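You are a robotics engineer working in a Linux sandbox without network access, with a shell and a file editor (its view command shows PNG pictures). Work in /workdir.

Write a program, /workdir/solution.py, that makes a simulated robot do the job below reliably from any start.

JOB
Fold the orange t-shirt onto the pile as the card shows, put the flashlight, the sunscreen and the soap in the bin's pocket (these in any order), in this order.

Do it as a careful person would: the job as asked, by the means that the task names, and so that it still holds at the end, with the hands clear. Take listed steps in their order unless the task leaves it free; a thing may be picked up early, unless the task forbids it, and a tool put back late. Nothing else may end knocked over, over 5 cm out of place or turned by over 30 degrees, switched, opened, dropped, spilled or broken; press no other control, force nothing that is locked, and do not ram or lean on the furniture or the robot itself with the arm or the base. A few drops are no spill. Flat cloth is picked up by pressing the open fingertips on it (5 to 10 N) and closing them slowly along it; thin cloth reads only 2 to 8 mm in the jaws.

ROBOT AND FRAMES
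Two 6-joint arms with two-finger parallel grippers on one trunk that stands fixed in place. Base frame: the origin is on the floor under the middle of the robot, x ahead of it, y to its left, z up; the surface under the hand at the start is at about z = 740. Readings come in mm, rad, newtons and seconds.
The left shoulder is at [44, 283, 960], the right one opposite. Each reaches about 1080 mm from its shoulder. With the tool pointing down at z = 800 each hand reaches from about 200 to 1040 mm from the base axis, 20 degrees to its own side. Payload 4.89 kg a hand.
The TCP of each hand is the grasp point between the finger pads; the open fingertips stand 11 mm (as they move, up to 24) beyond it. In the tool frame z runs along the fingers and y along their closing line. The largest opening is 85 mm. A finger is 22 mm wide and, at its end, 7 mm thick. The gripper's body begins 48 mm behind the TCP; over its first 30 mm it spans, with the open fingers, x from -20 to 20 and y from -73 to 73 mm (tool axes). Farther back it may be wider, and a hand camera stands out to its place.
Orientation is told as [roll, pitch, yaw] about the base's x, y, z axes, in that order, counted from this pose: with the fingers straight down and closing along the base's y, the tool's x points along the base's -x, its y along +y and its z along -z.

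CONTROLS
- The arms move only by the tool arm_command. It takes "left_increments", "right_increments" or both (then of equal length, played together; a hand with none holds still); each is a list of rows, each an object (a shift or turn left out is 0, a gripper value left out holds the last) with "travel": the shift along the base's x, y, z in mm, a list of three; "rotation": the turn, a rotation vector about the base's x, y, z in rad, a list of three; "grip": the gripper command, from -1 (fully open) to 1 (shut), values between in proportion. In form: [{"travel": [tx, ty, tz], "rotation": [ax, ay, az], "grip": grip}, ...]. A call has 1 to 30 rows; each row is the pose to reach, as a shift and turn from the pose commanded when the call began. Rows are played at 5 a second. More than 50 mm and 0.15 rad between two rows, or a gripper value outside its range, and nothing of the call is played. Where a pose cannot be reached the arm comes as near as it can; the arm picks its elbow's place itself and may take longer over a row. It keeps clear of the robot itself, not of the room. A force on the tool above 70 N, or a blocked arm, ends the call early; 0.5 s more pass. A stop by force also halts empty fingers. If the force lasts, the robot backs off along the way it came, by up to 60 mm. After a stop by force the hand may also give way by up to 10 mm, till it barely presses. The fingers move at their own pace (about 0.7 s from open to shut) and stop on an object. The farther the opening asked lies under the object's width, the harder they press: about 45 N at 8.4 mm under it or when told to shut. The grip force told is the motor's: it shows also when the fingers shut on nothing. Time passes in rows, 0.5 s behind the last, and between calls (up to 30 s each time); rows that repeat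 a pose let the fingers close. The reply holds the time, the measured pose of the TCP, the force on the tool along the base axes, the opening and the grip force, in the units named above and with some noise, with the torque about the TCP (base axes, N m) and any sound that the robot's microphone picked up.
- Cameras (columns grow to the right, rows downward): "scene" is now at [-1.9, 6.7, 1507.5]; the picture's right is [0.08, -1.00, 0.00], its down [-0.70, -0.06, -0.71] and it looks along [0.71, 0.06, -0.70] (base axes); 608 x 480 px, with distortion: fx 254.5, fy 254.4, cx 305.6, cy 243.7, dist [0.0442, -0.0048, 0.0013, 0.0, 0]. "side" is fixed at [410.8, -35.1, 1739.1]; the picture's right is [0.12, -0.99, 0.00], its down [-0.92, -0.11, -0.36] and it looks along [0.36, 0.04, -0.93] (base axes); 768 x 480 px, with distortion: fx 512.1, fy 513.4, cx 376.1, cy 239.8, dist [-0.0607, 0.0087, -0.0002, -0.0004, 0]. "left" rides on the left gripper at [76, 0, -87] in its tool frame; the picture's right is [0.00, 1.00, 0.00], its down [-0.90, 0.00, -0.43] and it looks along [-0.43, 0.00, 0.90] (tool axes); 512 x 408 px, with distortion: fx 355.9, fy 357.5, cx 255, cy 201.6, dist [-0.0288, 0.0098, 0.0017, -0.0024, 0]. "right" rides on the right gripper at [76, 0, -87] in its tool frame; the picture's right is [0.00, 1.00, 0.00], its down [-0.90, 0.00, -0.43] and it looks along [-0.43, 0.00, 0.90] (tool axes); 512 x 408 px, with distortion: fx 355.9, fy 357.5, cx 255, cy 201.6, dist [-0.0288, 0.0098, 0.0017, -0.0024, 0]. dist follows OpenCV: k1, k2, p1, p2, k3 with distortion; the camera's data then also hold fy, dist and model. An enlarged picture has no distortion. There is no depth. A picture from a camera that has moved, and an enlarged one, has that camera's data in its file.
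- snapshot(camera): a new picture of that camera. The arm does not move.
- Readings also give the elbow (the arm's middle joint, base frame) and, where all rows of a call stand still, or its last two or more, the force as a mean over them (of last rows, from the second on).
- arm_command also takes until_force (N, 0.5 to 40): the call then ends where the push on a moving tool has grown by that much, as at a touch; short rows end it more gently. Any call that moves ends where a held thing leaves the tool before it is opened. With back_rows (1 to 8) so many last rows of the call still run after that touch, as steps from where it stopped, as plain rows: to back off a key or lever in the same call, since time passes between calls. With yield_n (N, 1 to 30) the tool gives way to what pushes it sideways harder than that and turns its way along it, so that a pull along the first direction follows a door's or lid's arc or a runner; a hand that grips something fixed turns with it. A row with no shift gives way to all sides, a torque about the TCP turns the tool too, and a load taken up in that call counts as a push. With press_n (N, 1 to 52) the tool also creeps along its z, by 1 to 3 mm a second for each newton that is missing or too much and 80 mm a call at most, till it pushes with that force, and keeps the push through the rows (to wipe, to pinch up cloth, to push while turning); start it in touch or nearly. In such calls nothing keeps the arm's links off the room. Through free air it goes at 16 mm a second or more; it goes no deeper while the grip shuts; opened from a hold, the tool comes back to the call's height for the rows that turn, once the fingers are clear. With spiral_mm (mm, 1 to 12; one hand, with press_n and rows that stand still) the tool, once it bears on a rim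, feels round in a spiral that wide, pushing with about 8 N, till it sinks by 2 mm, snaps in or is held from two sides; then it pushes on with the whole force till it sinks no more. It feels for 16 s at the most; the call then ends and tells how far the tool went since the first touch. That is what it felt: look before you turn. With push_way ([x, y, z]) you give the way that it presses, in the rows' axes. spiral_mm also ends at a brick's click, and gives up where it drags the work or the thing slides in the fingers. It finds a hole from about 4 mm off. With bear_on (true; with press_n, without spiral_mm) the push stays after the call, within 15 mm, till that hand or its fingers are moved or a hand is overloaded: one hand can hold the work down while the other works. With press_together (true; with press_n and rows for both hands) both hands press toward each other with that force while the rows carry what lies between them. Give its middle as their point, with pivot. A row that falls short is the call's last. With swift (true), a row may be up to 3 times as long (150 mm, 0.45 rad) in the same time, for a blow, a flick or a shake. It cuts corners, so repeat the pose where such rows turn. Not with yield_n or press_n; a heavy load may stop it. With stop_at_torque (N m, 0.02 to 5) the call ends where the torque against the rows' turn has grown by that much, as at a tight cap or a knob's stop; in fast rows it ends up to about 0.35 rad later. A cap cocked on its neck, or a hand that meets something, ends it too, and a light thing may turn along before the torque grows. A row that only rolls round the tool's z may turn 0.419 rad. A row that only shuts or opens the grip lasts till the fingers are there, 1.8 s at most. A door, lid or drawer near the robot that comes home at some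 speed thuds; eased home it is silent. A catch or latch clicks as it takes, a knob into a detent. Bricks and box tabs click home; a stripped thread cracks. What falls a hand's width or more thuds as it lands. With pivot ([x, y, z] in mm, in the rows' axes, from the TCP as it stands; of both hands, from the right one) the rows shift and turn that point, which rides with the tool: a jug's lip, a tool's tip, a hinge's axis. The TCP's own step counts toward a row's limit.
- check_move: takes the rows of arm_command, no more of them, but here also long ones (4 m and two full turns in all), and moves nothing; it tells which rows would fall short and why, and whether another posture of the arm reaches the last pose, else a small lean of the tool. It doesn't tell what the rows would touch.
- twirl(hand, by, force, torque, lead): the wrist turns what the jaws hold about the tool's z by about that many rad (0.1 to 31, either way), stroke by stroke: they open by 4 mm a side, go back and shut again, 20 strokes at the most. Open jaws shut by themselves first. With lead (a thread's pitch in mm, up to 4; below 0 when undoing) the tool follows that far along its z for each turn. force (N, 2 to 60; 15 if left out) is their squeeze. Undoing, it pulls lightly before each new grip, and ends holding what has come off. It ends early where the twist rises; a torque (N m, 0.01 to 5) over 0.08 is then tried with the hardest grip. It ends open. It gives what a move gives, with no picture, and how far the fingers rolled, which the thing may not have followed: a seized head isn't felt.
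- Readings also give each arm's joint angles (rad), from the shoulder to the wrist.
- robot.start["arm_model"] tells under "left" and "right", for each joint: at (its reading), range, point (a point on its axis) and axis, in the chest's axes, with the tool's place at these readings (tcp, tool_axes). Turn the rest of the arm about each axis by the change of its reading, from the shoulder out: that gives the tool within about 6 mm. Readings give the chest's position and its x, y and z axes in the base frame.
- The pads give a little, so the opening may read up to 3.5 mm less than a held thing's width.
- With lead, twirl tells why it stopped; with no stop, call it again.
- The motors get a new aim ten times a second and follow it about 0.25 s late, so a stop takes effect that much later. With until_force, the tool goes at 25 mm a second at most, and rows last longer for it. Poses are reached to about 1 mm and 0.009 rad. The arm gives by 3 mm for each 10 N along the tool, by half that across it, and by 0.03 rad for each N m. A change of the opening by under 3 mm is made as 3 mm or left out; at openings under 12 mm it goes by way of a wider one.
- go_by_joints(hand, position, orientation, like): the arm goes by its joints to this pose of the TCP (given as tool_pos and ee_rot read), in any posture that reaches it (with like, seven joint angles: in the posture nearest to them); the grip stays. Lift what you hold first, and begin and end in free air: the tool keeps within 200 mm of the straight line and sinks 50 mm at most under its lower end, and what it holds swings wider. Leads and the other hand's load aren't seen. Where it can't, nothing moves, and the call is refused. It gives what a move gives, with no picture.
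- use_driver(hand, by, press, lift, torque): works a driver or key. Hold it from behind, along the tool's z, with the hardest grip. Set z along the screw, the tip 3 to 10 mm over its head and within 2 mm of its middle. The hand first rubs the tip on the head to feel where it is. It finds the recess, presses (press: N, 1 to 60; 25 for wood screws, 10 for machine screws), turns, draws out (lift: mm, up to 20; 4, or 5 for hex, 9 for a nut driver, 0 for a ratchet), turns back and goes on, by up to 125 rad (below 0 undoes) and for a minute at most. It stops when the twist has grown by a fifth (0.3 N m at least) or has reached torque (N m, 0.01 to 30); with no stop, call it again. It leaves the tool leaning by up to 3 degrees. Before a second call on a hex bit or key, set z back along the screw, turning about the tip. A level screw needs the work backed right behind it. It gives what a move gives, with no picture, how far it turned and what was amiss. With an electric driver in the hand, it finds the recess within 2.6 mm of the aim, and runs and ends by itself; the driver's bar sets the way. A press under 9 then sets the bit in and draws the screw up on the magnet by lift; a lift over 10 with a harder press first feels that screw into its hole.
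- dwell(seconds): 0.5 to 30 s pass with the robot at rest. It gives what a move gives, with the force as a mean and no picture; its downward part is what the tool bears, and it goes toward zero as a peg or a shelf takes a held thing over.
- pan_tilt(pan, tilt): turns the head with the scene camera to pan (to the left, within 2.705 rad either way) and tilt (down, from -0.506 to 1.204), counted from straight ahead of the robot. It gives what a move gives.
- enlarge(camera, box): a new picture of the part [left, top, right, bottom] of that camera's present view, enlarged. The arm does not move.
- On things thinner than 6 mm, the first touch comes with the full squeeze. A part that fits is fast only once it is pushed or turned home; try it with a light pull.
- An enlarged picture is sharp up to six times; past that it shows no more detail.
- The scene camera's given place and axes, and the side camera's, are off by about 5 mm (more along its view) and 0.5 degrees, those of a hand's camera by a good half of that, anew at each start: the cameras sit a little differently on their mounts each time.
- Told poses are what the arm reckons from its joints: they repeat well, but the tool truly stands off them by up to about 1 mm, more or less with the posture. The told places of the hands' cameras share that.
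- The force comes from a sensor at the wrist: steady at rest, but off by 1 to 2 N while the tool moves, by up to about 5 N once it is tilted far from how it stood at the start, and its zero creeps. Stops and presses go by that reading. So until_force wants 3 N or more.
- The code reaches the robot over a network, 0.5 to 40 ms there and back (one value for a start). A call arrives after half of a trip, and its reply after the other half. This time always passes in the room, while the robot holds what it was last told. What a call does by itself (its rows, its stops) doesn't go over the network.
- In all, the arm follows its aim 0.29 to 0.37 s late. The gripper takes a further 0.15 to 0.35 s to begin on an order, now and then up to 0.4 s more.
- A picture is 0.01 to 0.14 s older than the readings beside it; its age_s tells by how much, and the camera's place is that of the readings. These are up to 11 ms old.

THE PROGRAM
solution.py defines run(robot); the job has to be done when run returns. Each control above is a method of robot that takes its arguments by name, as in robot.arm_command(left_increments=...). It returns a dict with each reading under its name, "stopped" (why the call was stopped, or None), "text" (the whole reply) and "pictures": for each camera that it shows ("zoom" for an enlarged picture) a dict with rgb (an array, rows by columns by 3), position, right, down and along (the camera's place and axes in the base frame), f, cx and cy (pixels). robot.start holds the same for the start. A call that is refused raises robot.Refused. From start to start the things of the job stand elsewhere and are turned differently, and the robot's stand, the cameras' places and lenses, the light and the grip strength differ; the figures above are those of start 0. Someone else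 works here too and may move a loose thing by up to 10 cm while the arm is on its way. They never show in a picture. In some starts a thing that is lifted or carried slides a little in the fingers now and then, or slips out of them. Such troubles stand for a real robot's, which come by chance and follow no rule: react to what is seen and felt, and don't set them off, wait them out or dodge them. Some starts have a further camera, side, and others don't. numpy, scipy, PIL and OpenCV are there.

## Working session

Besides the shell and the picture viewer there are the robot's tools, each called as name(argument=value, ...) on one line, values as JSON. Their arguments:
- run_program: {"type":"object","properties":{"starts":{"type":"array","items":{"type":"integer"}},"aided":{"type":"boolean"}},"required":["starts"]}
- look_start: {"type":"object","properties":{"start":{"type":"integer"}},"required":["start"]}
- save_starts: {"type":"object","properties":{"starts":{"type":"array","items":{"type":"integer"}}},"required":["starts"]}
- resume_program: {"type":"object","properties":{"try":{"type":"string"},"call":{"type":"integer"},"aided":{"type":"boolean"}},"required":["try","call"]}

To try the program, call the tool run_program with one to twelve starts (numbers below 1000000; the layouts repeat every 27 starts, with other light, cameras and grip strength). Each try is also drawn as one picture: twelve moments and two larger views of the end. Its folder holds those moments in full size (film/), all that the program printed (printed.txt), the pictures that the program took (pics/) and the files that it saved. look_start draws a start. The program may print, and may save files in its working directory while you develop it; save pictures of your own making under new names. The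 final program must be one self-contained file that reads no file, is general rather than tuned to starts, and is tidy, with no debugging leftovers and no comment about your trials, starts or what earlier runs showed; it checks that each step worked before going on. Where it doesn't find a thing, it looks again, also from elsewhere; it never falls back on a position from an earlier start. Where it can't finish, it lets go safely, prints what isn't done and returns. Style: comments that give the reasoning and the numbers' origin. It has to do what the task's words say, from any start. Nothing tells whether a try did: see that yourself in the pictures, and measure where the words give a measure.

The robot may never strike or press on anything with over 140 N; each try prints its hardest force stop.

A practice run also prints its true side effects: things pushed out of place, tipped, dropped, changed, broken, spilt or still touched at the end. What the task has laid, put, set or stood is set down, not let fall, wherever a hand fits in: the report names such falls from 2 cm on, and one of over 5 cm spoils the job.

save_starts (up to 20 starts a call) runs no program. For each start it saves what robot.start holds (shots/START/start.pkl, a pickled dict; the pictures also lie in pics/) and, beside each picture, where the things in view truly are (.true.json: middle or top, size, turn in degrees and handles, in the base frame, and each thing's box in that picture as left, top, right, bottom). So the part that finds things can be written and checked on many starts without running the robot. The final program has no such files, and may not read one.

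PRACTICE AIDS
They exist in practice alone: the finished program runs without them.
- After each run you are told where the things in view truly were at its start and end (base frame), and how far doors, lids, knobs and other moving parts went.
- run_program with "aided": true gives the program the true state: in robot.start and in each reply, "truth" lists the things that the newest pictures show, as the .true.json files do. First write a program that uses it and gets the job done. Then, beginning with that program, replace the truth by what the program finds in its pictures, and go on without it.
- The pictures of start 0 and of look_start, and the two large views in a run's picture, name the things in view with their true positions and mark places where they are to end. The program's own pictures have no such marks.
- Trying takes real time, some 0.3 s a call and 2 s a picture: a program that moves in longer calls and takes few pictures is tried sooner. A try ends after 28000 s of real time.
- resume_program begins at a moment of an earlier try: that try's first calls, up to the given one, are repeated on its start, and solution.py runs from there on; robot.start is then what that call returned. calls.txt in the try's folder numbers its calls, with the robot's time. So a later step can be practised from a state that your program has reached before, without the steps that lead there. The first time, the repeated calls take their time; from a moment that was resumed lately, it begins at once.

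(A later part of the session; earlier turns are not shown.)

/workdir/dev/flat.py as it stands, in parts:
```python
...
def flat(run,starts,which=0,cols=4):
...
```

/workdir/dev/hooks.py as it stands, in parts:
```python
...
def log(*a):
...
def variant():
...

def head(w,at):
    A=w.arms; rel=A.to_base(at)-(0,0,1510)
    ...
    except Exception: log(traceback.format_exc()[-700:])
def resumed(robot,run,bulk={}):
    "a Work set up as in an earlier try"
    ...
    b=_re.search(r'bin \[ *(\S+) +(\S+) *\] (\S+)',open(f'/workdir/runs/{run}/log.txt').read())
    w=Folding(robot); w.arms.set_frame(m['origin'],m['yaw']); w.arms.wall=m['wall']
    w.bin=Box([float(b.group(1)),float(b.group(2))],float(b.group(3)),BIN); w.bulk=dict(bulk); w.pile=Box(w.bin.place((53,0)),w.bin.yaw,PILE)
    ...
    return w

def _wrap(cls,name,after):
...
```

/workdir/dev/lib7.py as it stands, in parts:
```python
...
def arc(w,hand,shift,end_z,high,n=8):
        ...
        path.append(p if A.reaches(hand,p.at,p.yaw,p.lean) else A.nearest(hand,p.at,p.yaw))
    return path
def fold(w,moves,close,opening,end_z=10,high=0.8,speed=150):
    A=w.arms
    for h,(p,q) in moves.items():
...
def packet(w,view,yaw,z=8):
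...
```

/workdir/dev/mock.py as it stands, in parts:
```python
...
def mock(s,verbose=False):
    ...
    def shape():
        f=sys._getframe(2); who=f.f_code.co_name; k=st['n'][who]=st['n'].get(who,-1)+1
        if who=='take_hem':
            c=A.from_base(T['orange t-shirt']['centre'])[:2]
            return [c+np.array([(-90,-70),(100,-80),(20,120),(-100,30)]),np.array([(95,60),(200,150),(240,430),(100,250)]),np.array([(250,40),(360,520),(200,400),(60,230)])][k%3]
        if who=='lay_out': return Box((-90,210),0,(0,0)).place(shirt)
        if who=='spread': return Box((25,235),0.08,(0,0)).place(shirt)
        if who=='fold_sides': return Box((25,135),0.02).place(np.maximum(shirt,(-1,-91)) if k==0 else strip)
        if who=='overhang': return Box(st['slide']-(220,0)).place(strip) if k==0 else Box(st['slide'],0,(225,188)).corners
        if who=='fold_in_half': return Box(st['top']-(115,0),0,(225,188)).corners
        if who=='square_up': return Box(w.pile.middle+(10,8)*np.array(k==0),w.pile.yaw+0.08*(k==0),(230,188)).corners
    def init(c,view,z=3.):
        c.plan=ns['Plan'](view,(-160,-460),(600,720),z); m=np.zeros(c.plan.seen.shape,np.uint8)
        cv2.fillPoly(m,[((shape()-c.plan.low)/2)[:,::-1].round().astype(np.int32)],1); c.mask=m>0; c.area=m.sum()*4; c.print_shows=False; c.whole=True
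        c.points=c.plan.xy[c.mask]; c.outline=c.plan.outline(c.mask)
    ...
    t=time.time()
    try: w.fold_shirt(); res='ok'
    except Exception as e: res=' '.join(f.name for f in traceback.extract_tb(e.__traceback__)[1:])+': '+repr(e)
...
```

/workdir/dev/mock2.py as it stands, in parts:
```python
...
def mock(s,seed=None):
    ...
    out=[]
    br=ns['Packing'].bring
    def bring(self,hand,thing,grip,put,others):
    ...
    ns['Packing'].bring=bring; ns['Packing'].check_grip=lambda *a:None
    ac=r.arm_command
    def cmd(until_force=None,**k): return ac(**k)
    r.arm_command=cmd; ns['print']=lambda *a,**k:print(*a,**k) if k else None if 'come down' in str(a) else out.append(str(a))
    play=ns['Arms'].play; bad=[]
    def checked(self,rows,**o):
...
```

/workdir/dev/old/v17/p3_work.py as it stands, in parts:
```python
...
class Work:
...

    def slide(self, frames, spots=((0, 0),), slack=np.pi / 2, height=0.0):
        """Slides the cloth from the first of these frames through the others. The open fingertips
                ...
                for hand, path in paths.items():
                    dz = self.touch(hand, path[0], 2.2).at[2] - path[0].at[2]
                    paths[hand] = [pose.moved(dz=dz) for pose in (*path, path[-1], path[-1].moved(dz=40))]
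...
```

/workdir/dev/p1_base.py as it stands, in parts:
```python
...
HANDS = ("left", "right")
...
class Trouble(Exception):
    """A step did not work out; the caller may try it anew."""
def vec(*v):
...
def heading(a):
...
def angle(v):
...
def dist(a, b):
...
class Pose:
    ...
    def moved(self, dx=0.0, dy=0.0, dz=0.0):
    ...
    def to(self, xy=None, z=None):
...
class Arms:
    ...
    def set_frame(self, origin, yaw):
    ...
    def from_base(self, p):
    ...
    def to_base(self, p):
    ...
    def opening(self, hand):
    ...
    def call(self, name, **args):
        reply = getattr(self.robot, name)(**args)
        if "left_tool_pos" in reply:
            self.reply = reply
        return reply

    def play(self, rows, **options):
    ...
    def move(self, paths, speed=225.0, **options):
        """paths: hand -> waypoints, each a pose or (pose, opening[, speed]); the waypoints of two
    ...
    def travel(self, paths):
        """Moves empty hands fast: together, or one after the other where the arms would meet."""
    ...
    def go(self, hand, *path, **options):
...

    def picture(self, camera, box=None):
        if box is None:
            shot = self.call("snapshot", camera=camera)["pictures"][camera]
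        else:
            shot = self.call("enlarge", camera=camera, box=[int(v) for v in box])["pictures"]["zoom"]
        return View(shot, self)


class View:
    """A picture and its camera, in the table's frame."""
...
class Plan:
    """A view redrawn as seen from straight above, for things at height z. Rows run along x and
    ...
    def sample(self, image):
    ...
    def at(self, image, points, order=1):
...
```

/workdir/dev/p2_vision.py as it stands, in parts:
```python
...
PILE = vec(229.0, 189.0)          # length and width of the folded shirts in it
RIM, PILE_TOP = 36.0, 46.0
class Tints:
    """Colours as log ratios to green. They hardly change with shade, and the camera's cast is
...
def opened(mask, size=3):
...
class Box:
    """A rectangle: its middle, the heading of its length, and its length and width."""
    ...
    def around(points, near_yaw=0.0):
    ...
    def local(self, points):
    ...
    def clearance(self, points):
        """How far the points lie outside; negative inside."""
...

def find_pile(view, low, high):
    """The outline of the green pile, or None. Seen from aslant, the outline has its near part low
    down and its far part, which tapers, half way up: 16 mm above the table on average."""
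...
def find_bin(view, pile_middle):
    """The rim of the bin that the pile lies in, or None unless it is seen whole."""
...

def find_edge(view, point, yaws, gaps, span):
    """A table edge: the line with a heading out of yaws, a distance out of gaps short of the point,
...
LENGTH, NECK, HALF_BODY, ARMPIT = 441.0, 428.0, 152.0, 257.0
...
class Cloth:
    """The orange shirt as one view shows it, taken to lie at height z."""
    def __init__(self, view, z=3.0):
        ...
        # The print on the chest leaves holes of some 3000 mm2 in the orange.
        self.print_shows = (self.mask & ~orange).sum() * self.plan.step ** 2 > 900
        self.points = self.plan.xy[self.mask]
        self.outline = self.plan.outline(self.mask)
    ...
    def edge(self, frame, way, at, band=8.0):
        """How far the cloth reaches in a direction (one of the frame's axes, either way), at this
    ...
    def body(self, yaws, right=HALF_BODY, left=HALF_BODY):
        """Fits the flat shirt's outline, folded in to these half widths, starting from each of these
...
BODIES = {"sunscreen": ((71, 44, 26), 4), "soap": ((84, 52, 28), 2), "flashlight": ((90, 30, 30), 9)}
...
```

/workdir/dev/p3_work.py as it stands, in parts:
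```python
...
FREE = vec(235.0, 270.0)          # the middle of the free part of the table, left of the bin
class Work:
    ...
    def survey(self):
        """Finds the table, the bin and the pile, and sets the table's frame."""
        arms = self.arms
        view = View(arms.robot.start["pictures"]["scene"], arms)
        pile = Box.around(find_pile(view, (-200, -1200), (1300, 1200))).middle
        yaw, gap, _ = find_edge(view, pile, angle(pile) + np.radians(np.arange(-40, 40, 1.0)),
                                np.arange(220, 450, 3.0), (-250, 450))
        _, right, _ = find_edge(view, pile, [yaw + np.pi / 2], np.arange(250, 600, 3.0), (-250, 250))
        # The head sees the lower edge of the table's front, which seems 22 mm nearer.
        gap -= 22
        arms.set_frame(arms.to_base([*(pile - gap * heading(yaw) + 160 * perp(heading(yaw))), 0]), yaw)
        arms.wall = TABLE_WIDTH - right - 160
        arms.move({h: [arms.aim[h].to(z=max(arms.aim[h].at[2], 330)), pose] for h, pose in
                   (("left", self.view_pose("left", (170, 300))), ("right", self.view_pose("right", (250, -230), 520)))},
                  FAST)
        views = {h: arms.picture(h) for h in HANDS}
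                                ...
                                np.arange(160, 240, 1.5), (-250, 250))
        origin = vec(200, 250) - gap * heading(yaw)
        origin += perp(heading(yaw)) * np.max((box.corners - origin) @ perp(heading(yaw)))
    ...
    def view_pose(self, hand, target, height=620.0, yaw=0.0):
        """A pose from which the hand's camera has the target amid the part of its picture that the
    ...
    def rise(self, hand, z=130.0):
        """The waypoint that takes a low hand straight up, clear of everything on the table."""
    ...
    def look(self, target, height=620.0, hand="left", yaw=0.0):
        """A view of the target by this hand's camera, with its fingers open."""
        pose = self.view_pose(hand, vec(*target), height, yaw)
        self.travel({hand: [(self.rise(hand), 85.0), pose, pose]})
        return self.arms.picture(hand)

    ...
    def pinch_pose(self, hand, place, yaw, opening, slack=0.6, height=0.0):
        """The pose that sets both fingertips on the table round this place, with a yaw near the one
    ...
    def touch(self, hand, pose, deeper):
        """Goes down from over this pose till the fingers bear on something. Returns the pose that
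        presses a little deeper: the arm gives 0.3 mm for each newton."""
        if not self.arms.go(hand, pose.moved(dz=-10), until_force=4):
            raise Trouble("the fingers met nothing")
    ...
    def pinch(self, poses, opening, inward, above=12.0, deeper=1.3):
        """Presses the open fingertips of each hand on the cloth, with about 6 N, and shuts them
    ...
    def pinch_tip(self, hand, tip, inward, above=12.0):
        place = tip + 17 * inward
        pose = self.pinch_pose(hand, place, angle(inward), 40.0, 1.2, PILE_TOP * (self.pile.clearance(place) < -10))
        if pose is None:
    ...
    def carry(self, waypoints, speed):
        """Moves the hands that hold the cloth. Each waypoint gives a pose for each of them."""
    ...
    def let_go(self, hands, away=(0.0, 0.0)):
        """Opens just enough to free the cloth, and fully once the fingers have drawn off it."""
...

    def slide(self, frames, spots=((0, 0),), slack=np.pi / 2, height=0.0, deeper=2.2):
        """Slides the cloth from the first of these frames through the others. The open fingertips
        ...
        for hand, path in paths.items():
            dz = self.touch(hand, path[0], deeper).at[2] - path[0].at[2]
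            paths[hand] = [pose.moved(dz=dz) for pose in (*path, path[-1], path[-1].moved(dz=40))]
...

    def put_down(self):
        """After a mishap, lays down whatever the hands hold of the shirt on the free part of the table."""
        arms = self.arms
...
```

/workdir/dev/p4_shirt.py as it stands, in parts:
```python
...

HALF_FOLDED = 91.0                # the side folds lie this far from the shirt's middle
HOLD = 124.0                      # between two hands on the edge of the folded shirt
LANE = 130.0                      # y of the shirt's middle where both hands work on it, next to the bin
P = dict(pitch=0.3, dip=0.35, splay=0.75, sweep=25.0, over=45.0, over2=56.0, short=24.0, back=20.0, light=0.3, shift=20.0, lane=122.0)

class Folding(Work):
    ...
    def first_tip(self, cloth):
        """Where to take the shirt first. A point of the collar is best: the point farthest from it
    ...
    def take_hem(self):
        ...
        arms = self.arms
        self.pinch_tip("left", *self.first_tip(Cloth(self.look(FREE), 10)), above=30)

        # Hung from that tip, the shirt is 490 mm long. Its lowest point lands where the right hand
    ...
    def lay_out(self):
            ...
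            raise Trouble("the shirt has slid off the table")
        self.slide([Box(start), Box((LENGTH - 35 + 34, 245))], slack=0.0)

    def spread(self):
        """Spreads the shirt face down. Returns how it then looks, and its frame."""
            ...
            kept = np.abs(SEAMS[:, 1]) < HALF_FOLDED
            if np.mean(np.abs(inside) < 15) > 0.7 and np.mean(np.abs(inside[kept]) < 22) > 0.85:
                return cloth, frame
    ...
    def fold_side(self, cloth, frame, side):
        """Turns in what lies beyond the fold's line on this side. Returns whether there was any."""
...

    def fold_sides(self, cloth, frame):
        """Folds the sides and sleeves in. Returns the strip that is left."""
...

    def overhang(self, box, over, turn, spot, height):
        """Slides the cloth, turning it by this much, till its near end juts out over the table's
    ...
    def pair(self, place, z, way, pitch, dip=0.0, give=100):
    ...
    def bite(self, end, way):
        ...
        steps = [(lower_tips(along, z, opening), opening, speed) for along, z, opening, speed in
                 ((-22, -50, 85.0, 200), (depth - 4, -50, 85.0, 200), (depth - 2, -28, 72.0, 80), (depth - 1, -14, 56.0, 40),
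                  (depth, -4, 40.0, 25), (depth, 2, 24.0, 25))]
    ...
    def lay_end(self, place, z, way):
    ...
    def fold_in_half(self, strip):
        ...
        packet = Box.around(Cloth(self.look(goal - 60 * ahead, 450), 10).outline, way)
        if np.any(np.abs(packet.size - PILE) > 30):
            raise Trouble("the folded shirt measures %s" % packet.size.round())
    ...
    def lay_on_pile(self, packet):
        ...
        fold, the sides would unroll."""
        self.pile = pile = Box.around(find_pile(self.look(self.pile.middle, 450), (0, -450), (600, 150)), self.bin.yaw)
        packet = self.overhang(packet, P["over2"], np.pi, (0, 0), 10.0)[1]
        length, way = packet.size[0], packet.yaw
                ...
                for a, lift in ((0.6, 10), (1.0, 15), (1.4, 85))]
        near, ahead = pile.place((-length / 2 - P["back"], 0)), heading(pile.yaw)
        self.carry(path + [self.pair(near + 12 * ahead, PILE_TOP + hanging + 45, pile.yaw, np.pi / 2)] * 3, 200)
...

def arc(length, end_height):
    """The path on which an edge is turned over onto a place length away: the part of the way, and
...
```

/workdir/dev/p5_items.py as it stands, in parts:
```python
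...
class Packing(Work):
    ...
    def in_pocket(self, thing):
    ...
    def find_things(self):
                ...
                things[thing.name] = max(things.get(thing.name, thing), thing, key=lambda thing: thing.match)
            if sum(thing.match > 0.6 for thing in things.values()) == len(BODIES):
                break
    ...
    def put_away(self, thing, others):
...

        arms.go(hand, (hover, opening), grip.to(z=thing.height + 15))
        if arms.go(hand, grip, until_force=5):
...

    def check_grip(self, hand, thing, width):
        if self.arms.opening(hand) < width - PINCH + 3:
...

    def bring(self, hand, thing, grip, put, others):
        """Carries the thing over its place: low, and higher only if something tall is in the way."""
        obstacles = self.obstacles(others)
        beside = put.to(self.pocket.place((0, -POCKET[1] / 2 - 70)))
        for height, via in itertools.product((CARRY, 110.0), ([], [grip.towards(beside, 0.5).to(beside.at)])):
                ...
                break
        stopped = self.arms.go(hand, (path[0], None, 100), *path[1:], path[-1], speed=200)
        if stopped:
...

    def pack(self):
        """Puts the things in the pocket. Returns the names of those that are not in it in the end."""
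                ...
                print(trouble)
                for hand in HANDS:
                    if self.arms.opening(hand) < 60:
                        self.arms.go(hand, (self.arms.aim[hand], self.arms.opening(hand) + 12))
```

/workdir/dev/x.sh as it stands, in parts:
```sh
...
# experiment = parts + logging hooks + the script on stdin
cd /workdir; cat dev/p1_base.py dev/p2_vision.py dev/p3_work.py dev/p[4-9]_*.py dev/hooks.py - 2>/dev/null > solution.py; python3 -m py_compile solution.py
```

View /workdir/view/a.png

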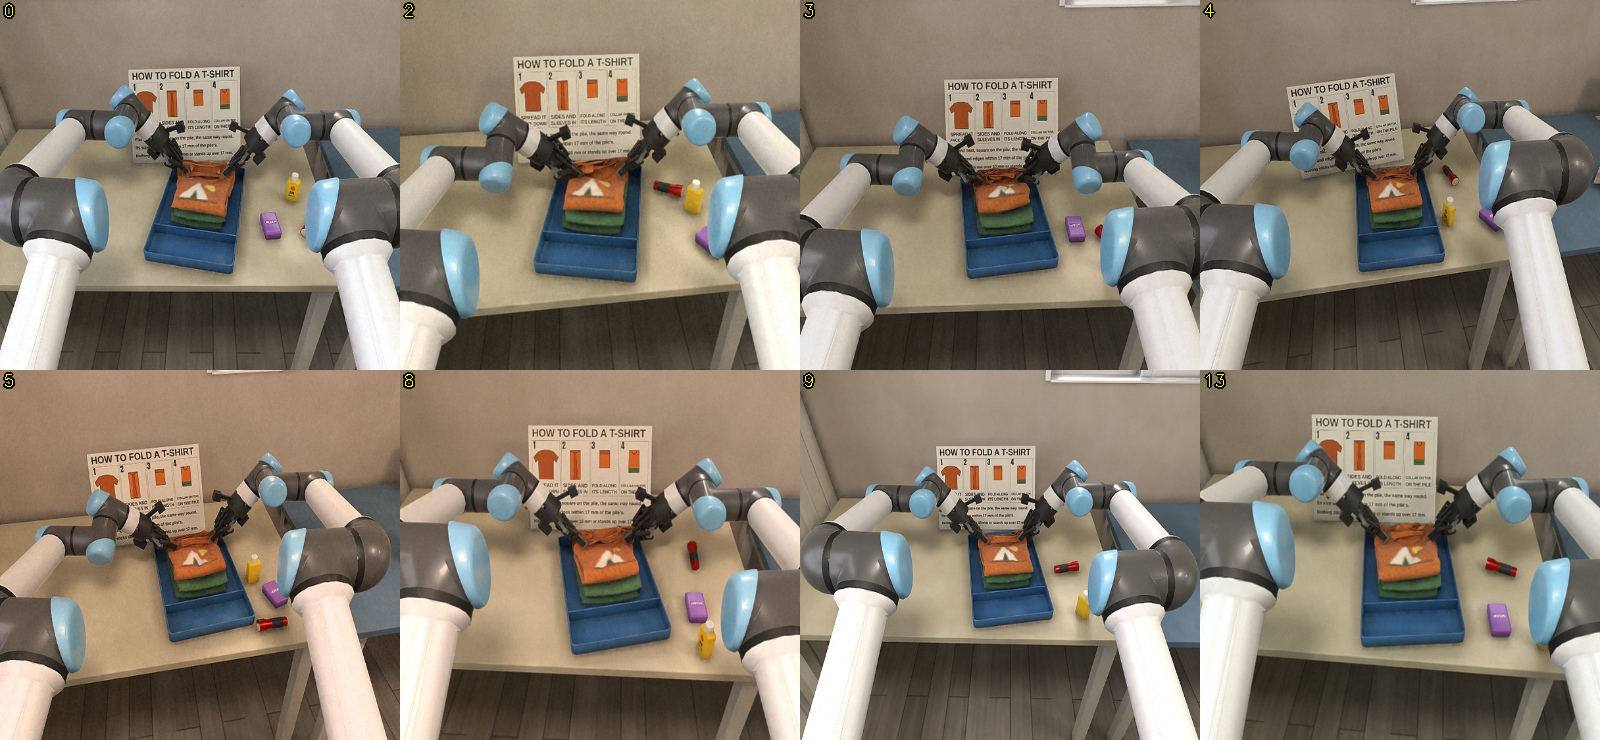

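```bash
cd /workdir/dev; python3 - <<'E'
def sub(s,a,b):
    assert s.count(a)==1,(s.count(a),a); return s.replace(a,b)
def between(s,a,b,new):
    i=s.index(a); j=s.index(b,i) if b else len(s); return s[:i]+new+s[j:]

s=open('p1_base.py').read()
s=sub(s,'''        reply = getattr(self.robot, name)(**args)
''','''        try:
            reply = getattr(self.robot, name)(**args)
        except self.robot.Refused as refusal:
            raise Trouble("%s was refused: %s" % (name, refusal))
''')
s=sub(s,'''    def picture(self, camera, box=None):
        if box is None:
            shot = self.call("snapshot", camera=camera)["pictures"][camera]
        else:
            shot = self.call("enlarge", camera=camera, box=[int(v) for v in box])["pictures"]["zoom"]
        return View(shot, self)
''','''    def picture(self, camera):
        return View(self.call("snapshot", camera=camera)["pictures"][camera], self)

    def close_up(self, target):
        """Turns the head to this place and enlarges the middle of its picture."""
        head = self.robot.start["pictures"]["scene"]
        x, y, z = self.to_base(target) - head["position"]
        self.call("pan_tilt", pan=angle((x, y)), tilt=float(np.arctan2(-z, np.hypot(x, y))))
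        box = (head["cx"], head["cy"]) * 2 + head["f"] * vec(-0.3, -0.26, 0.3, 0.26)
        return View(self.call("enlarge", camera="scene", box=[int(v) for v in box])["pictures"]["zoom"], self)
''')
open('p1_base.py','w').write(s)

s=open('p2_vision.py').read()
s=sub(s,'''def find_pile(view, low, high):
    """The outline of the green pile, or None.''','''def find_pile(view, low=(0, -450), high=(600, 150)):
    """The outline of the green pile, or None.''')
s=sub(s,'''def find_edge(view''','''def fold_setback(view, pile):
    """How far the orange shirt's fold lies behind the near edge of the pile, seen from the front.
    Where it hangs down so far that it hides the pile's foot, -25 is returned."""
    tints, edges = Tints(view.rgb), []
    along = np.arange(-190.0, 0)
    lines = pile.place(np.stack(np.meshgrid(along, np.arange(-60, 61, 10.0)), -1))
    for colour, z in ((tints.orange, PILE_TOP), (tints.green, 4.0)):
        plan = Plan(view, pile.middle - 220, pile.middle + 220, z, 1.0)
        hit = plan.at(opened(plan.sample(colour.astype(np.float32)) > 0.5), lines, 0) > 0
        edges.append(np.where(hit.any(1), along[hit.argmax(1)], np.nan))
    if np.isnan(edges[0]).mean() > 0.5:
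        raise Trouble("the shirt is not on the pile")
    return -25.0 if np.isnan(edges[0] - edges[1]).mean() > 0.5 else np.nanmedian(edges[0] - edges[1])


def find_edge(view''')
s=sub(s,'''        self.print_shows = (self.mask & ~orange).sum() * self.plan.step ** 2 > 900
''','''        self.print = self.plan.xy[self.mask & ~orange]
        self.print_shows = len(self.print) * self.plan.step ** 2 > 900
''')
open('p2_vision.py','w').write(s)

s=open('p3_work.py').read()
s=between(s,'        view = View(arms.robot.start','        yaw, gap, _ = find_edge(view, pile, angle','''        view = View(arms.robot.start["pictures"]["scene"], arms)
        for pan in (0.0, 0.5, -0.5, 1.0, -1.0, None):
            outline = find_pile(view, (-200, -1200), (1300, 1200))
            if outline is not None:
                break
            if pan is None:
                raise Trouble("the pile is nowhere to be seen")
            self.travel({})
            arms.call("pan_tilt", pan=pan, tilt=0.75)
            view = arms.picture("scene")
        pile = Box.around(outline).middle
''')
s=between(s,'        arms.move({h: [arms.aim[h].to(z=max','        origin = vec(200, 250) - gap','''        self.travel({"left": [self.rise("left", 330), self.view_pose("left", (170, 300))],
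                     "right": [self.rise("right", 330), self.view_pose("right", (250, -230), 520)]})
        yaw, gap, _ = find_edge(arms.picture("left"), vec(200, 250), np.radians(np.arange(-2, 2.1, 0.25)),
                                np.arange(160, 240, 1.5), (-250, 250))
        for target, height in (((250, -230), 520), ((250, -160), 620), ((170, -200), 620)):
            view = self.look(target, height, "right")
            outline = find_pile(view)
            box = outline is not None and find_bin(view, Box.around(outline).middle)
            if box:
                break
        else:
            raise Trouble("the bin is nowhere to be seen")
''')
s=sub(s,'''        self.travel({hand: [(self.rise(hand), 85.0), pose, pose]})
''','''        if dist(self.arms.aim[hand].at, pose.at) > 5:
            self.travel({hand: [(self.rise(hand), 85.0), pose, pose]})
''')
s=sub(s,"if not self.arms.go(hand, pose.moved(dz=-10), until_force=4):","if not self.arms.go(hand, pose.moved(dz=-14), until_force=4):")
s=sub(s,'''1.2, PILE_TOP * (self.pile.clearance(place) < -10))''','1.2)')
s=sub(s,"def slide(self, frames, spots=((0, 0),), slack=np.pi / 2, height=0.0, deeper=2.2):","def slide(self, frames, spots=((0, 0),), slack=np.pi / 2, height=0.0):")
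s=sub(s,"self.touch(hand, path[0], deeper)","self.touch(hand, path[0], 2.2)")
s=sub(s,'''    def put_down(self):''','''    def find_shirt(self):
        """The shirt, wherever it lies: seen whole if that can be."""
        seen = []
        for hand, target in (("left", FREE), ("right", self.pile.middle), ("left", (80, 100))):
            try:
                seen.append(Cloth(self.look(target, hand=hand), 10))
            except Trouble:
                continue
            if seen[-1].whole:
                break
        if not seen:
            raise Trouble("the shirt is nowhere to be seen")
        return max(seen, key=lambda cloth: cloth.area)

    def fetch(self):
        """Lifts the shirt from wherever it lies, so that it falls open, and lays it on the free part
        of the table. A folded shirt's open end is its far one, as a rule."""
        cloth = self.find_shirt()
        inner = cloth.plan.xy[ndimage.binary_erosion(cloth.mask, iterations=11)][::25]
        for hand, place in itertools.product(HANDS, inner[np.argsort(-inner[:, 0])]):
            height = (PILE_TOP + 8) * (self.pile.clearance(place) < -10)
            # Seen from the front, what lies on the pile seems some 20 mm farther off.
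            pose = self.pinch_pose(hand, place - (0.4 * height, 0), 0.0, 40.0, 1.2, height)
            if pose:
                self.pinch({hand: pose}, 40.0, vec(-1, 0), above=35)
                return self.put_down()
        raise Trouble("no hand can get at the shirt")

    def put_down(self):''')
s=sub(s,'"""After a mishap, lays down whatever','"""Lays down whatever')
open('p3_work.py','w').write(s)

s=open('p4_shirt.py').read()
s=sub(s,"HALF_FOLDED = 91.0 ","HALF_FOLDED = 92.0 ")
s=between(s,"P = dict(","\n","P = dict(pitch=0.3, dip=0.35, splay=0.75, sweep=25.0, over=45.0, over2=58.0, short=37.0, back=55.0, under=-58.0, shift=12.0, lane=122.0)")
s=sub(s,'''        self.pinch_tip("left", *self.first_tip(Cloth(self.look(FREE), 10)), above=30)
''','''        tip, inward = self.first_tip(self.find_shirt())
        if self.pinch_pose("left", tip + 17 * inward, angle(inward), 40.0, 1.2) is None:
            self.fetch()
            tip, inward = self.first_tip(self.find_shirt())
        self.pinch_tip("left", tip, inward, above=30)
''')
s=sub(s,'''        self.slide([Box(start), Box((LENGTH - 35 + 34, 245))], slack=0.0)''',
'''        # It stays as near the right arm as the bin lets it: the sleeve and the fingers beside it need 270 mm.
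        self.slide([Box(start), Box((LENGTH, max(245, 270 - self.bin.clearance((340, 0)))))], slack=0.0)''')
s=sub(s,"if np.mean(np.abs(inside) < 15) > 0.7 and","if np.mean(np.abs(inside) < 15) > 0.82 and")
s=between(s,"    def fold_sides(self","    def overhang(",'''    def fold_in(self, cloth, frame, sides):
        """Folds these sides till nothing is left beyond their lines. Returns how the shirt then looks."""
        for _ in range(5):
            if not any(self.fold_side(cloth, frame, side) for side in sides):
                return cloth
            cloth = Cloth(self.look(frame.place((LENGTH / 2, 0))), 5)
        raise Trouble("the sides will not stay in")

    def shift(self, frame, goal, spots, right=HALF_BODY):
        """Slides the flat shirt from one frame to another. Returns how it then looks, and its frame."""
        self.slide([frame, goal], spots)
        cloth = Cloth(self.look(goal.place((LENGTH / 2, HALF_BODY - right))), 5)
        frame, inside = cloth.body([goal.yaw], right)
        if np.mean(np.abs(inside) < 20) < 0.8:
            raise Trouble("the shirt has lost its shape")
        return cloth, frame

    def fold_sides(self, cloth, frame):
        """Folds the sides and sleeves in. Returns the strip that is left."""
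        # The fingers need 30 mm between the right sleeve and the bin.
        room = self.bin.clearance(cloth.outline).min()
        if room < 24:
            cloth, frame = self.shift(frame, Box(frame.middle + (0, 42 - room), frame.yaw), [(260, 0)])
        self.fold_in(cloth, frame, [-1])
        # That makes room to slide the shirt towards the bin, where both hands reach its left side.
        cloth, frame = self.shift(frame, Box((22, P['lane'])), [(60, -55), (330, -20)], HALF_FOLDED)
        strip = Box.around(self.fold_in(cloth, frame, [1, -1]).outline, frame.yaw)
        if np.any(np.abs(strip.size - (LENGTH, PILE[1])) > (22, 20)):
            raise Trouble("with its sides in, the shirt measures %s" % strip.size.round())
        return strip

''')
s=sub(s,"((-22, -50, 85.0, 200), (depth - 4, -50, 85.0, 200),","((-22, P['under'], 85.0, 200), (depth - 4, P['under'], 85.0, 200),")
s=sub(s,"if np.any(np.abs(packet.size - PILE) > 30):","if np.any(np.abs(packet.size - PILE) > 22):")
s=between(s,"        self.pile = pile = Box.around(find_pile","        packet = self.overhang",'''        outline = find_pile(self.look(self.pile.middle, 450))
        if outline is None:
            raise Trouble("the pile is not in view")
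        self.pile = pile = Box(Box.around(outline).middle, Box.around(outline, self.bin.yaw).yaw, PILE)
''')
s=between(s,"        near, ahead = pile.place","def arc(",'''        self.carry(path, 200)
        near, ahead = pile.place((-length / 2 - P["back"], 0)), heading(pile.yaw)
        # Centred on the pile, its fold lies this far back; 3 mm more are seen, as the fold is round.
        goal = (PILE[0] - length) / 2 + 3
        for _ in range(3):
            # It is laid short, with the fold hanging over the pile's edge, and then towed on, which
            # also draws it flat. Only the head's camera sees the fold while the hands hold it.
            self.carry([self.pair(near + 12 * ahead, PILE_TOP + hanging + 45, pile.yaw, np.pi / 2)] * 3, 200)
            self.carry([self.pair(near + hanging * along * ahead, PILE_TOP + 24 + (hanging - 24) * up, pile.yaw, 1.5 + 0.4 * along)
                        for along, up in ((0.06, 1.02), (0.3, 0.85), (0.62, 0.62), (0.87, 0.3), (1, 0))], 150)
            end = near + hanging * ahead
            for _ in range(6):
                behind = fold_setback(self.arms.close_up((*pile.middle, PILE_TOP)), pile) - goal
                if behind > -4:
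                    break
                # A fold that droops seems farther out than it is.
                end = end + min(-behind, 4 - 0.6 * behind) * ahead
                self.carry([self.pair(end, PILE_TOP + 24, pile.yaw, 1.9)] * 2, 60)
            if behind < 8:
                break
            near -= (behind + 12) * ahead
            self.carry([self.pair(near + 0.6 * hanging * ahead, PILE_TOP + 0.75 * hanging, pile.yaw, 1.7)], 150)
        else:
            raise Trouble("the shirt will not lie on the pile's edge")
        self.lay_end(end, PILE_TOP + 24, pile.yaw)

    def misfit(self):
        """By how many mm the shirt on the pile misses the card's limits; below 0 if it keeps them."""
        cloth = Cloth(self.look(self.pile.middle, 450), PILE_TOP + 12)
        outline = self.pile.local(cloth.outline)
        out = np.array([-outline.min(0), outline.max(0)]) - PILE / 2
        # The fold and the sides are straight, so that their middles count too.
        middles = [cloth.edge(self.pile, way, 0.0) - half for way, half in
                   ((vec(-1, 0), PILE[0] / 2), (vec(0, 1), PILE[1] / 2), (vec(0, -1), PILE[1] / 2))]
        # With the collar on top and at the far end, the print lies 30 mm short of the middle.
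        if not cloth.print_shows or dist(self.pile.local(cloth.print.mean(0)), (-30, 0)) > 35:
            return np.inf
        return max(out.max() - 10, -min(out.min(), *middles) - 17, np.abs(out.sum(0)).max() - 17)

    def fold_shirt(self):
        """Folds the shirt onto the pile, from the beginning again if a step fails or the result is not
        as the card asks. Returns by how many mm it misses that in the end."""
        folded = False
        for left in range(ATTEMPTS, 0, -1):
            try:
                if folded:
                    self.fetch()
                folded = False
                strip = self.fold_sides(*self.spread())
                folded = True
                self.lay_on_pile(self.fold_in_half(strip))
                misfit = self.misfit()
                # A near miss is better than what a last attempt may leave.
                if misfit <= (0 if left > 2 else 5 if left > 1 else np.inf):
                    return misfit
                print("the shirt on the pile is not neat enough; folding it again")
            except Trouble as trouble:
                print("%s; starting again" % trouble)
                folded = folded and not self.bulk
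                self.recover()
        return np.inf


''')
s=sub(s,"LANE = 130.0 ","ATTEMPTS = 7\nLANE = 130.0 ")
open('p4_shirt.py','w').write(s)

s=open('p3_work.py').read()
s=s.rstrip('\n')+'''

    def recover(self):
        """After a mishap, frees the hands: gently if that can be."""
        try:
            self.put_down()
        except Trouble:
            self.let_go(list(self.bulk) or HANDS)
'''
open('p3_work.py','w').write(s)

s=open('p5_items.py').read()
s=sub(s,"if sum(thing.match > 0.6 for thing in things.values()) == len(BODIES):",
"# In the pocket, its wall hides a part of them.\n            if sum(thing.match > (0.3 if self.in_pocket(thing) else 0.6) for thing in things.values()) == len(BODIES):")
s=between(s,"        arms.go(hand, (hover, opening), grip.to","    def check_grip",'''        arms.go(hand, (hover, opening), *[grip.to(z=thing.height + 15)] * 2)
        seen = find_thing(arms.picture(hand), thing.name, self.pile)
        if seen is None or dist(seen.middle, thing.middle) > 18:
            raise Trouble("the %s has been moved" % thing.name)
        if arms.go(hand, grip, until_force=5):
            raise Trouble("the fingers met something beside the %s" % thing.name)
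        arms.go(hand, (grip, width - PINCH))
        self.check_grip(hand, thing, width)
        path = self.way(thing, grip, put, others)
        stopped = arms.go(hand, (path[0], None, 100), *path[1:], path[-1], speed=200)
        self.check_grip(hand, thing, width)
        if not stopped:
            arms.go(hand, put.moved(dz=-6), until_force=4)
        # The arm stops up to 6 mm late; what stands much higher rests on the rim or on another thing.
        if stopped or arms.aim[hand].at[2] > put.at[2] + 14:
            arms.go(hand, arms.aim[hand].to(z=path[0].at[2]), *path[-2::-1], speed=200)
            arms.go(hand, grip.moved(dz=-6), until_force=4)
            raise Trouble("the %s does not go into the pocket there" % thing.name)
        self.release(hand)

    def release(self, hand):
        now = self.arms.aim[hand]
        self.arms.go(hand, (now, min(self.arms.opening(hand) + 9, 85.0)))
        self.arms.go(hand, now.moved(dz=25), now.moved(dz=95), speed=120)

''')
s=between(s,"    def bring(","        obstacles = self.obstacles(others)\n        beside",'''    def way(self, thing, grip, put, others):
        """The path that carries the thing over its place: low, and higher only if something tall is in the way."""
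''')
s=between(s,"        stopped = self.arms.go(hand, (path[0]","    def pack(","        return path\n\n")
s=between(s,"                for hand in HANDS:\n                    if self.arms.opening(hand) < 60",None,'''                for hand in HANDS:
                    if self.arms.aim[hand].at[2] < 200:
                        self.release(hand)
''')
open('p5_items.py','w').write(s)
open('p6_run.py','w').write('''

class Job(Folding, Packing):
    def do(self):
        """Returns what is left undone."""
        self.survey()
        misfit = self.fold_shirt()
        undone = [] if misfit <= 0 else ["the shirt is not folded neatly on the pile"]
        return undone + ["the %s is not in the pocket" % name for name in self.pack()]


def run(robot):
    job = Job(robot)
    try:
        undone = job.do()
        job.travel({})
    except Trouble as trouble:
        undone = ["the work was broken off: %s" % trouble]
        job.recover()
    print("not done: " + "; ".join(undone) if undone else "done")
''')

s=open('hooks.py').read()
s=between(s,"def head(w,at)","def resumed",'''_run=run
def run(robot):
    import traceback
    try: main(robot)
    except Exception: log(traceback.format_exc()[-900:])
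_print=print
def print(*a,**k):
    _print(*a,**k)
    if not k: log('TROUBLE',*a)
''')
s=s.replace("w=Folding(robot); w.arms.set_frame(m","w=Job(robot); w.arms.set_frame(m")
s+='''_fs=fold_setback
def fold_setback(v,p):
    r=_fs(v,p); t=_TRUTH.get('orange t-shirt'); log('  setback',r,t and np.sort(p.local([_ARMS[0].from_base(c) for c in t['corners']])[:,0])+114.5); return r
_wrap(Folding,'misfit',lambda r,w:log('  misfit',r))
_ft=find_thing
def find_thing(v,n,p):
    r=_ft(v,n,p); t=_TRUTH.get(n)
    if r: log('  thing',n,r.middle,round(np.degrees(r.yaw)),int(r.height),round(r.match,2),t and _ARMS[0].from_base(t['centre']))
    return r
'''
open('hooks.py','w').write(s)

s=open('mock.py').read()
s=sub(s,"        if who=='take_hem':\n","        if who=='find_shirt': who='take_hem'; k=0 if k==0 else 3\n        elif who=='take_hem': k+=1\n        if who=='take_hem':\n            if k==3: return np.array([(150,200),(340,250),(330,330),(160,320)])\n")
s=sub(s,"        if who=='fold_sides': return Box((25,135),0.02).place(np.maximum(shirt,(-1,-91)) if k==0 else strip)","        if who=='shift': return Box(st['slide'],0.02).place(np.maximum(shirt,(-1,-91)) if st['slide'][1]<200 else shirt)\n        if who=='fold_in': return Box((25,255),0.05).place(np.maximum(shirt,(-1,-91))) if k==0 else Box((25,135),0.02).place(strip)")
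s=sub(s,"Box((25,235),0.08,(0,0))","Box((25,st['slide'][1]),0.0,(0,0))")
s=sub(s,"if who=='square_up': return","if who=='misfit': return")
s=sub(s,"c.print_shows=False;","c.print_shows=sys._getframe(1).f_code.co_name=='misfit'; c.print=w.pile.place([(-30,0)]);")
s=sub(s,"Box(w.pile.middle+(10,8)*np.array(k==0),w.pile.yaw+0.08*(k==0),(230,188))","Box(w.pile.middle,w.pile.yaw,(225,188))")
s=sub(s,"    play=ns['Arms'].play;","    seq=iter([25,-25,-8,5]*9); ns['fold_setback']=lambda *a:next(seq); ns['ATTEMPTS']=1; msgs=[]; ns['print']=lambda *a,**k:print(*a,**k) if k else msgs.append(str(a))\n    play=ns['Arms'].play;")
s=sub(s,"try: w.fold_shirt(); res='ok'","try: res=str(w.fold_shirt())+' '.join(msgs)")
open('mock.py','w').write(s)
s=open('mock2.py').read()
s=between(s,"    br=ns['Packing'].bring","    ac=r.arm","""    br=ns['Packing'].way
    def way(self,thing,grip,put,others):
        r=br(self,thing,grip,put,others); S[thing.name]=self.free_place(thing,others); out.append(f"{thing.name[:3]} h{r[0].at[2]-grip.at[2]:.0f}"); return r
    ns['Packing'].way=way; ns['Packing'].check_grip=lambda *a:None
""")
open('mock2.py','w').write(s)
E
cat > e12.py <<'E'
VAR={0:dict(),1:dict(),2:dict(under=-50.0),3:dict(),5:dict(),7:dict(),14:dict(),17:dict(),
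     6:dict(back=45.0),11:dict(short=44.0,over2=62.0),12:dict(),21:dict(short=44.0,over2=62.0)}
ATTEMPTS=2
def stereo(w):
    for yaw in (-0.9,0.5):
        w.look(w.pile.middle,300,'left',yaw)
_mf=Folding.misfit; _CNT=[0]
def _misfit(w):
    r=_mf(w); stereo(w); _CNT[0]+=1
    return 99 if variant() in (0,2) and _CNT[0]==1 else r
Folding.misfit=_misfit
def main(robot):
    P.update(VAR.get(variant(),{})); log(P); _run(robot)
E
./x.sh < e12.py; python3 mock.py 2>&1 | cut -c1-200 | head -30; python3 mock2.py 0,10,16 | cut -c1-200
```

```text
0 99 t=152 cpu 1.8 turns 2 touch 5 lay_on_pile/bite:l
1 99 t=149 cpu 1.8 turns 2 touch 5 
2 99 t=150 cpu 1.9 turns 2 touch 5 
3 inf('the sides will not stay in; starting again',) t=109 cpu 1.5 turns 5 touch 2 
4 99 t=150 cpu 2.0 turns 2 touch 5 
5 inf('the sides will not stay in; starting again',) t=107 cpu 1.7 turns 5 touch 2 
6 99 t=149 cpu 2.0 turns 2 touch 5 
7 99 t=150 cpu 1.8 turns 2 touch 4 
8 inf('the sides will not stay in; starting again',) t=128 cpu 1.6 turns 8 touch 2 
9 inf('the sides will not stay in; starting again',) t=110 cpu 1.4 turns 5 touch 2 
10 inf('the sides will not stay in; starting again',) t=115 cpu 1.6 turns 5 touch 2 ROOM spread/take_hem-10.0 ROOM spread/take_hem-20.0 spread/take_hem:l spread/take_hem/let_go:l
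11 99 t=148 cpu 1.7 turns 2 touch 5 
12 inf('the sides will not stay in; starting again',) t=128 cpu 1.7 turns 8 touch 2 
13 inf('the sides will not stay in; starting again',) t=128 cpu 1.6 turns 8 touch 2 
14 99 t=155 cpu 1.7 turns 3 touch 4 fold_in_half:l
15 inf('the sides will not stay in; starting again',) t=109 cpu 1.5 turns 5 touch 2 
16 99 t=152 cpu 1.8 turns 2 touch 5 
17 99 t=151 cpu 1.7 turns 2 touch 4 fold_in_half/bite:l lay_on_pile/bite:l turn_in/pinch/touch:r
18 inf('the sides will not stay in; starting again',) t=128 cpu 1.5 turns 8 touch 2 
19 inf('the sides will not stay in; starting again',) t=109 cpu 1.5 turns 5 touch 2 
20 99 t=157 cpu 2.0 turns 2 touch 6 
21 inf('the sides will not stay in; starting again',) t=129 cpu 1.7 turns 8 touch 2 
22 inf('the sides will not stay in; starting again',) t=128 cpu 1.5 turns 8 touch 2 
23 99 t=149 cpu 2.0 turns 2 touch 5 
24 99 t=154 cpu 1.7 turns 3 touch 4 fold_in_half:l
25 99 t=152 cpu 1.9 turns 2 touch 5 
26 99 t=149 cpu 2.0 turns 2 touch 5 spread/take_hem:l spread/take_hem/let_go:l
0 [] t=42 cpu 0.7 sun h52 | fla h52 | soa h52 
10 [] t=41 cpu 0.9 sun h52 | fla h52 | soa h52 
16 [] t=42 cpu 0.8 sun h52 | fla h52 | soa h52 
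```

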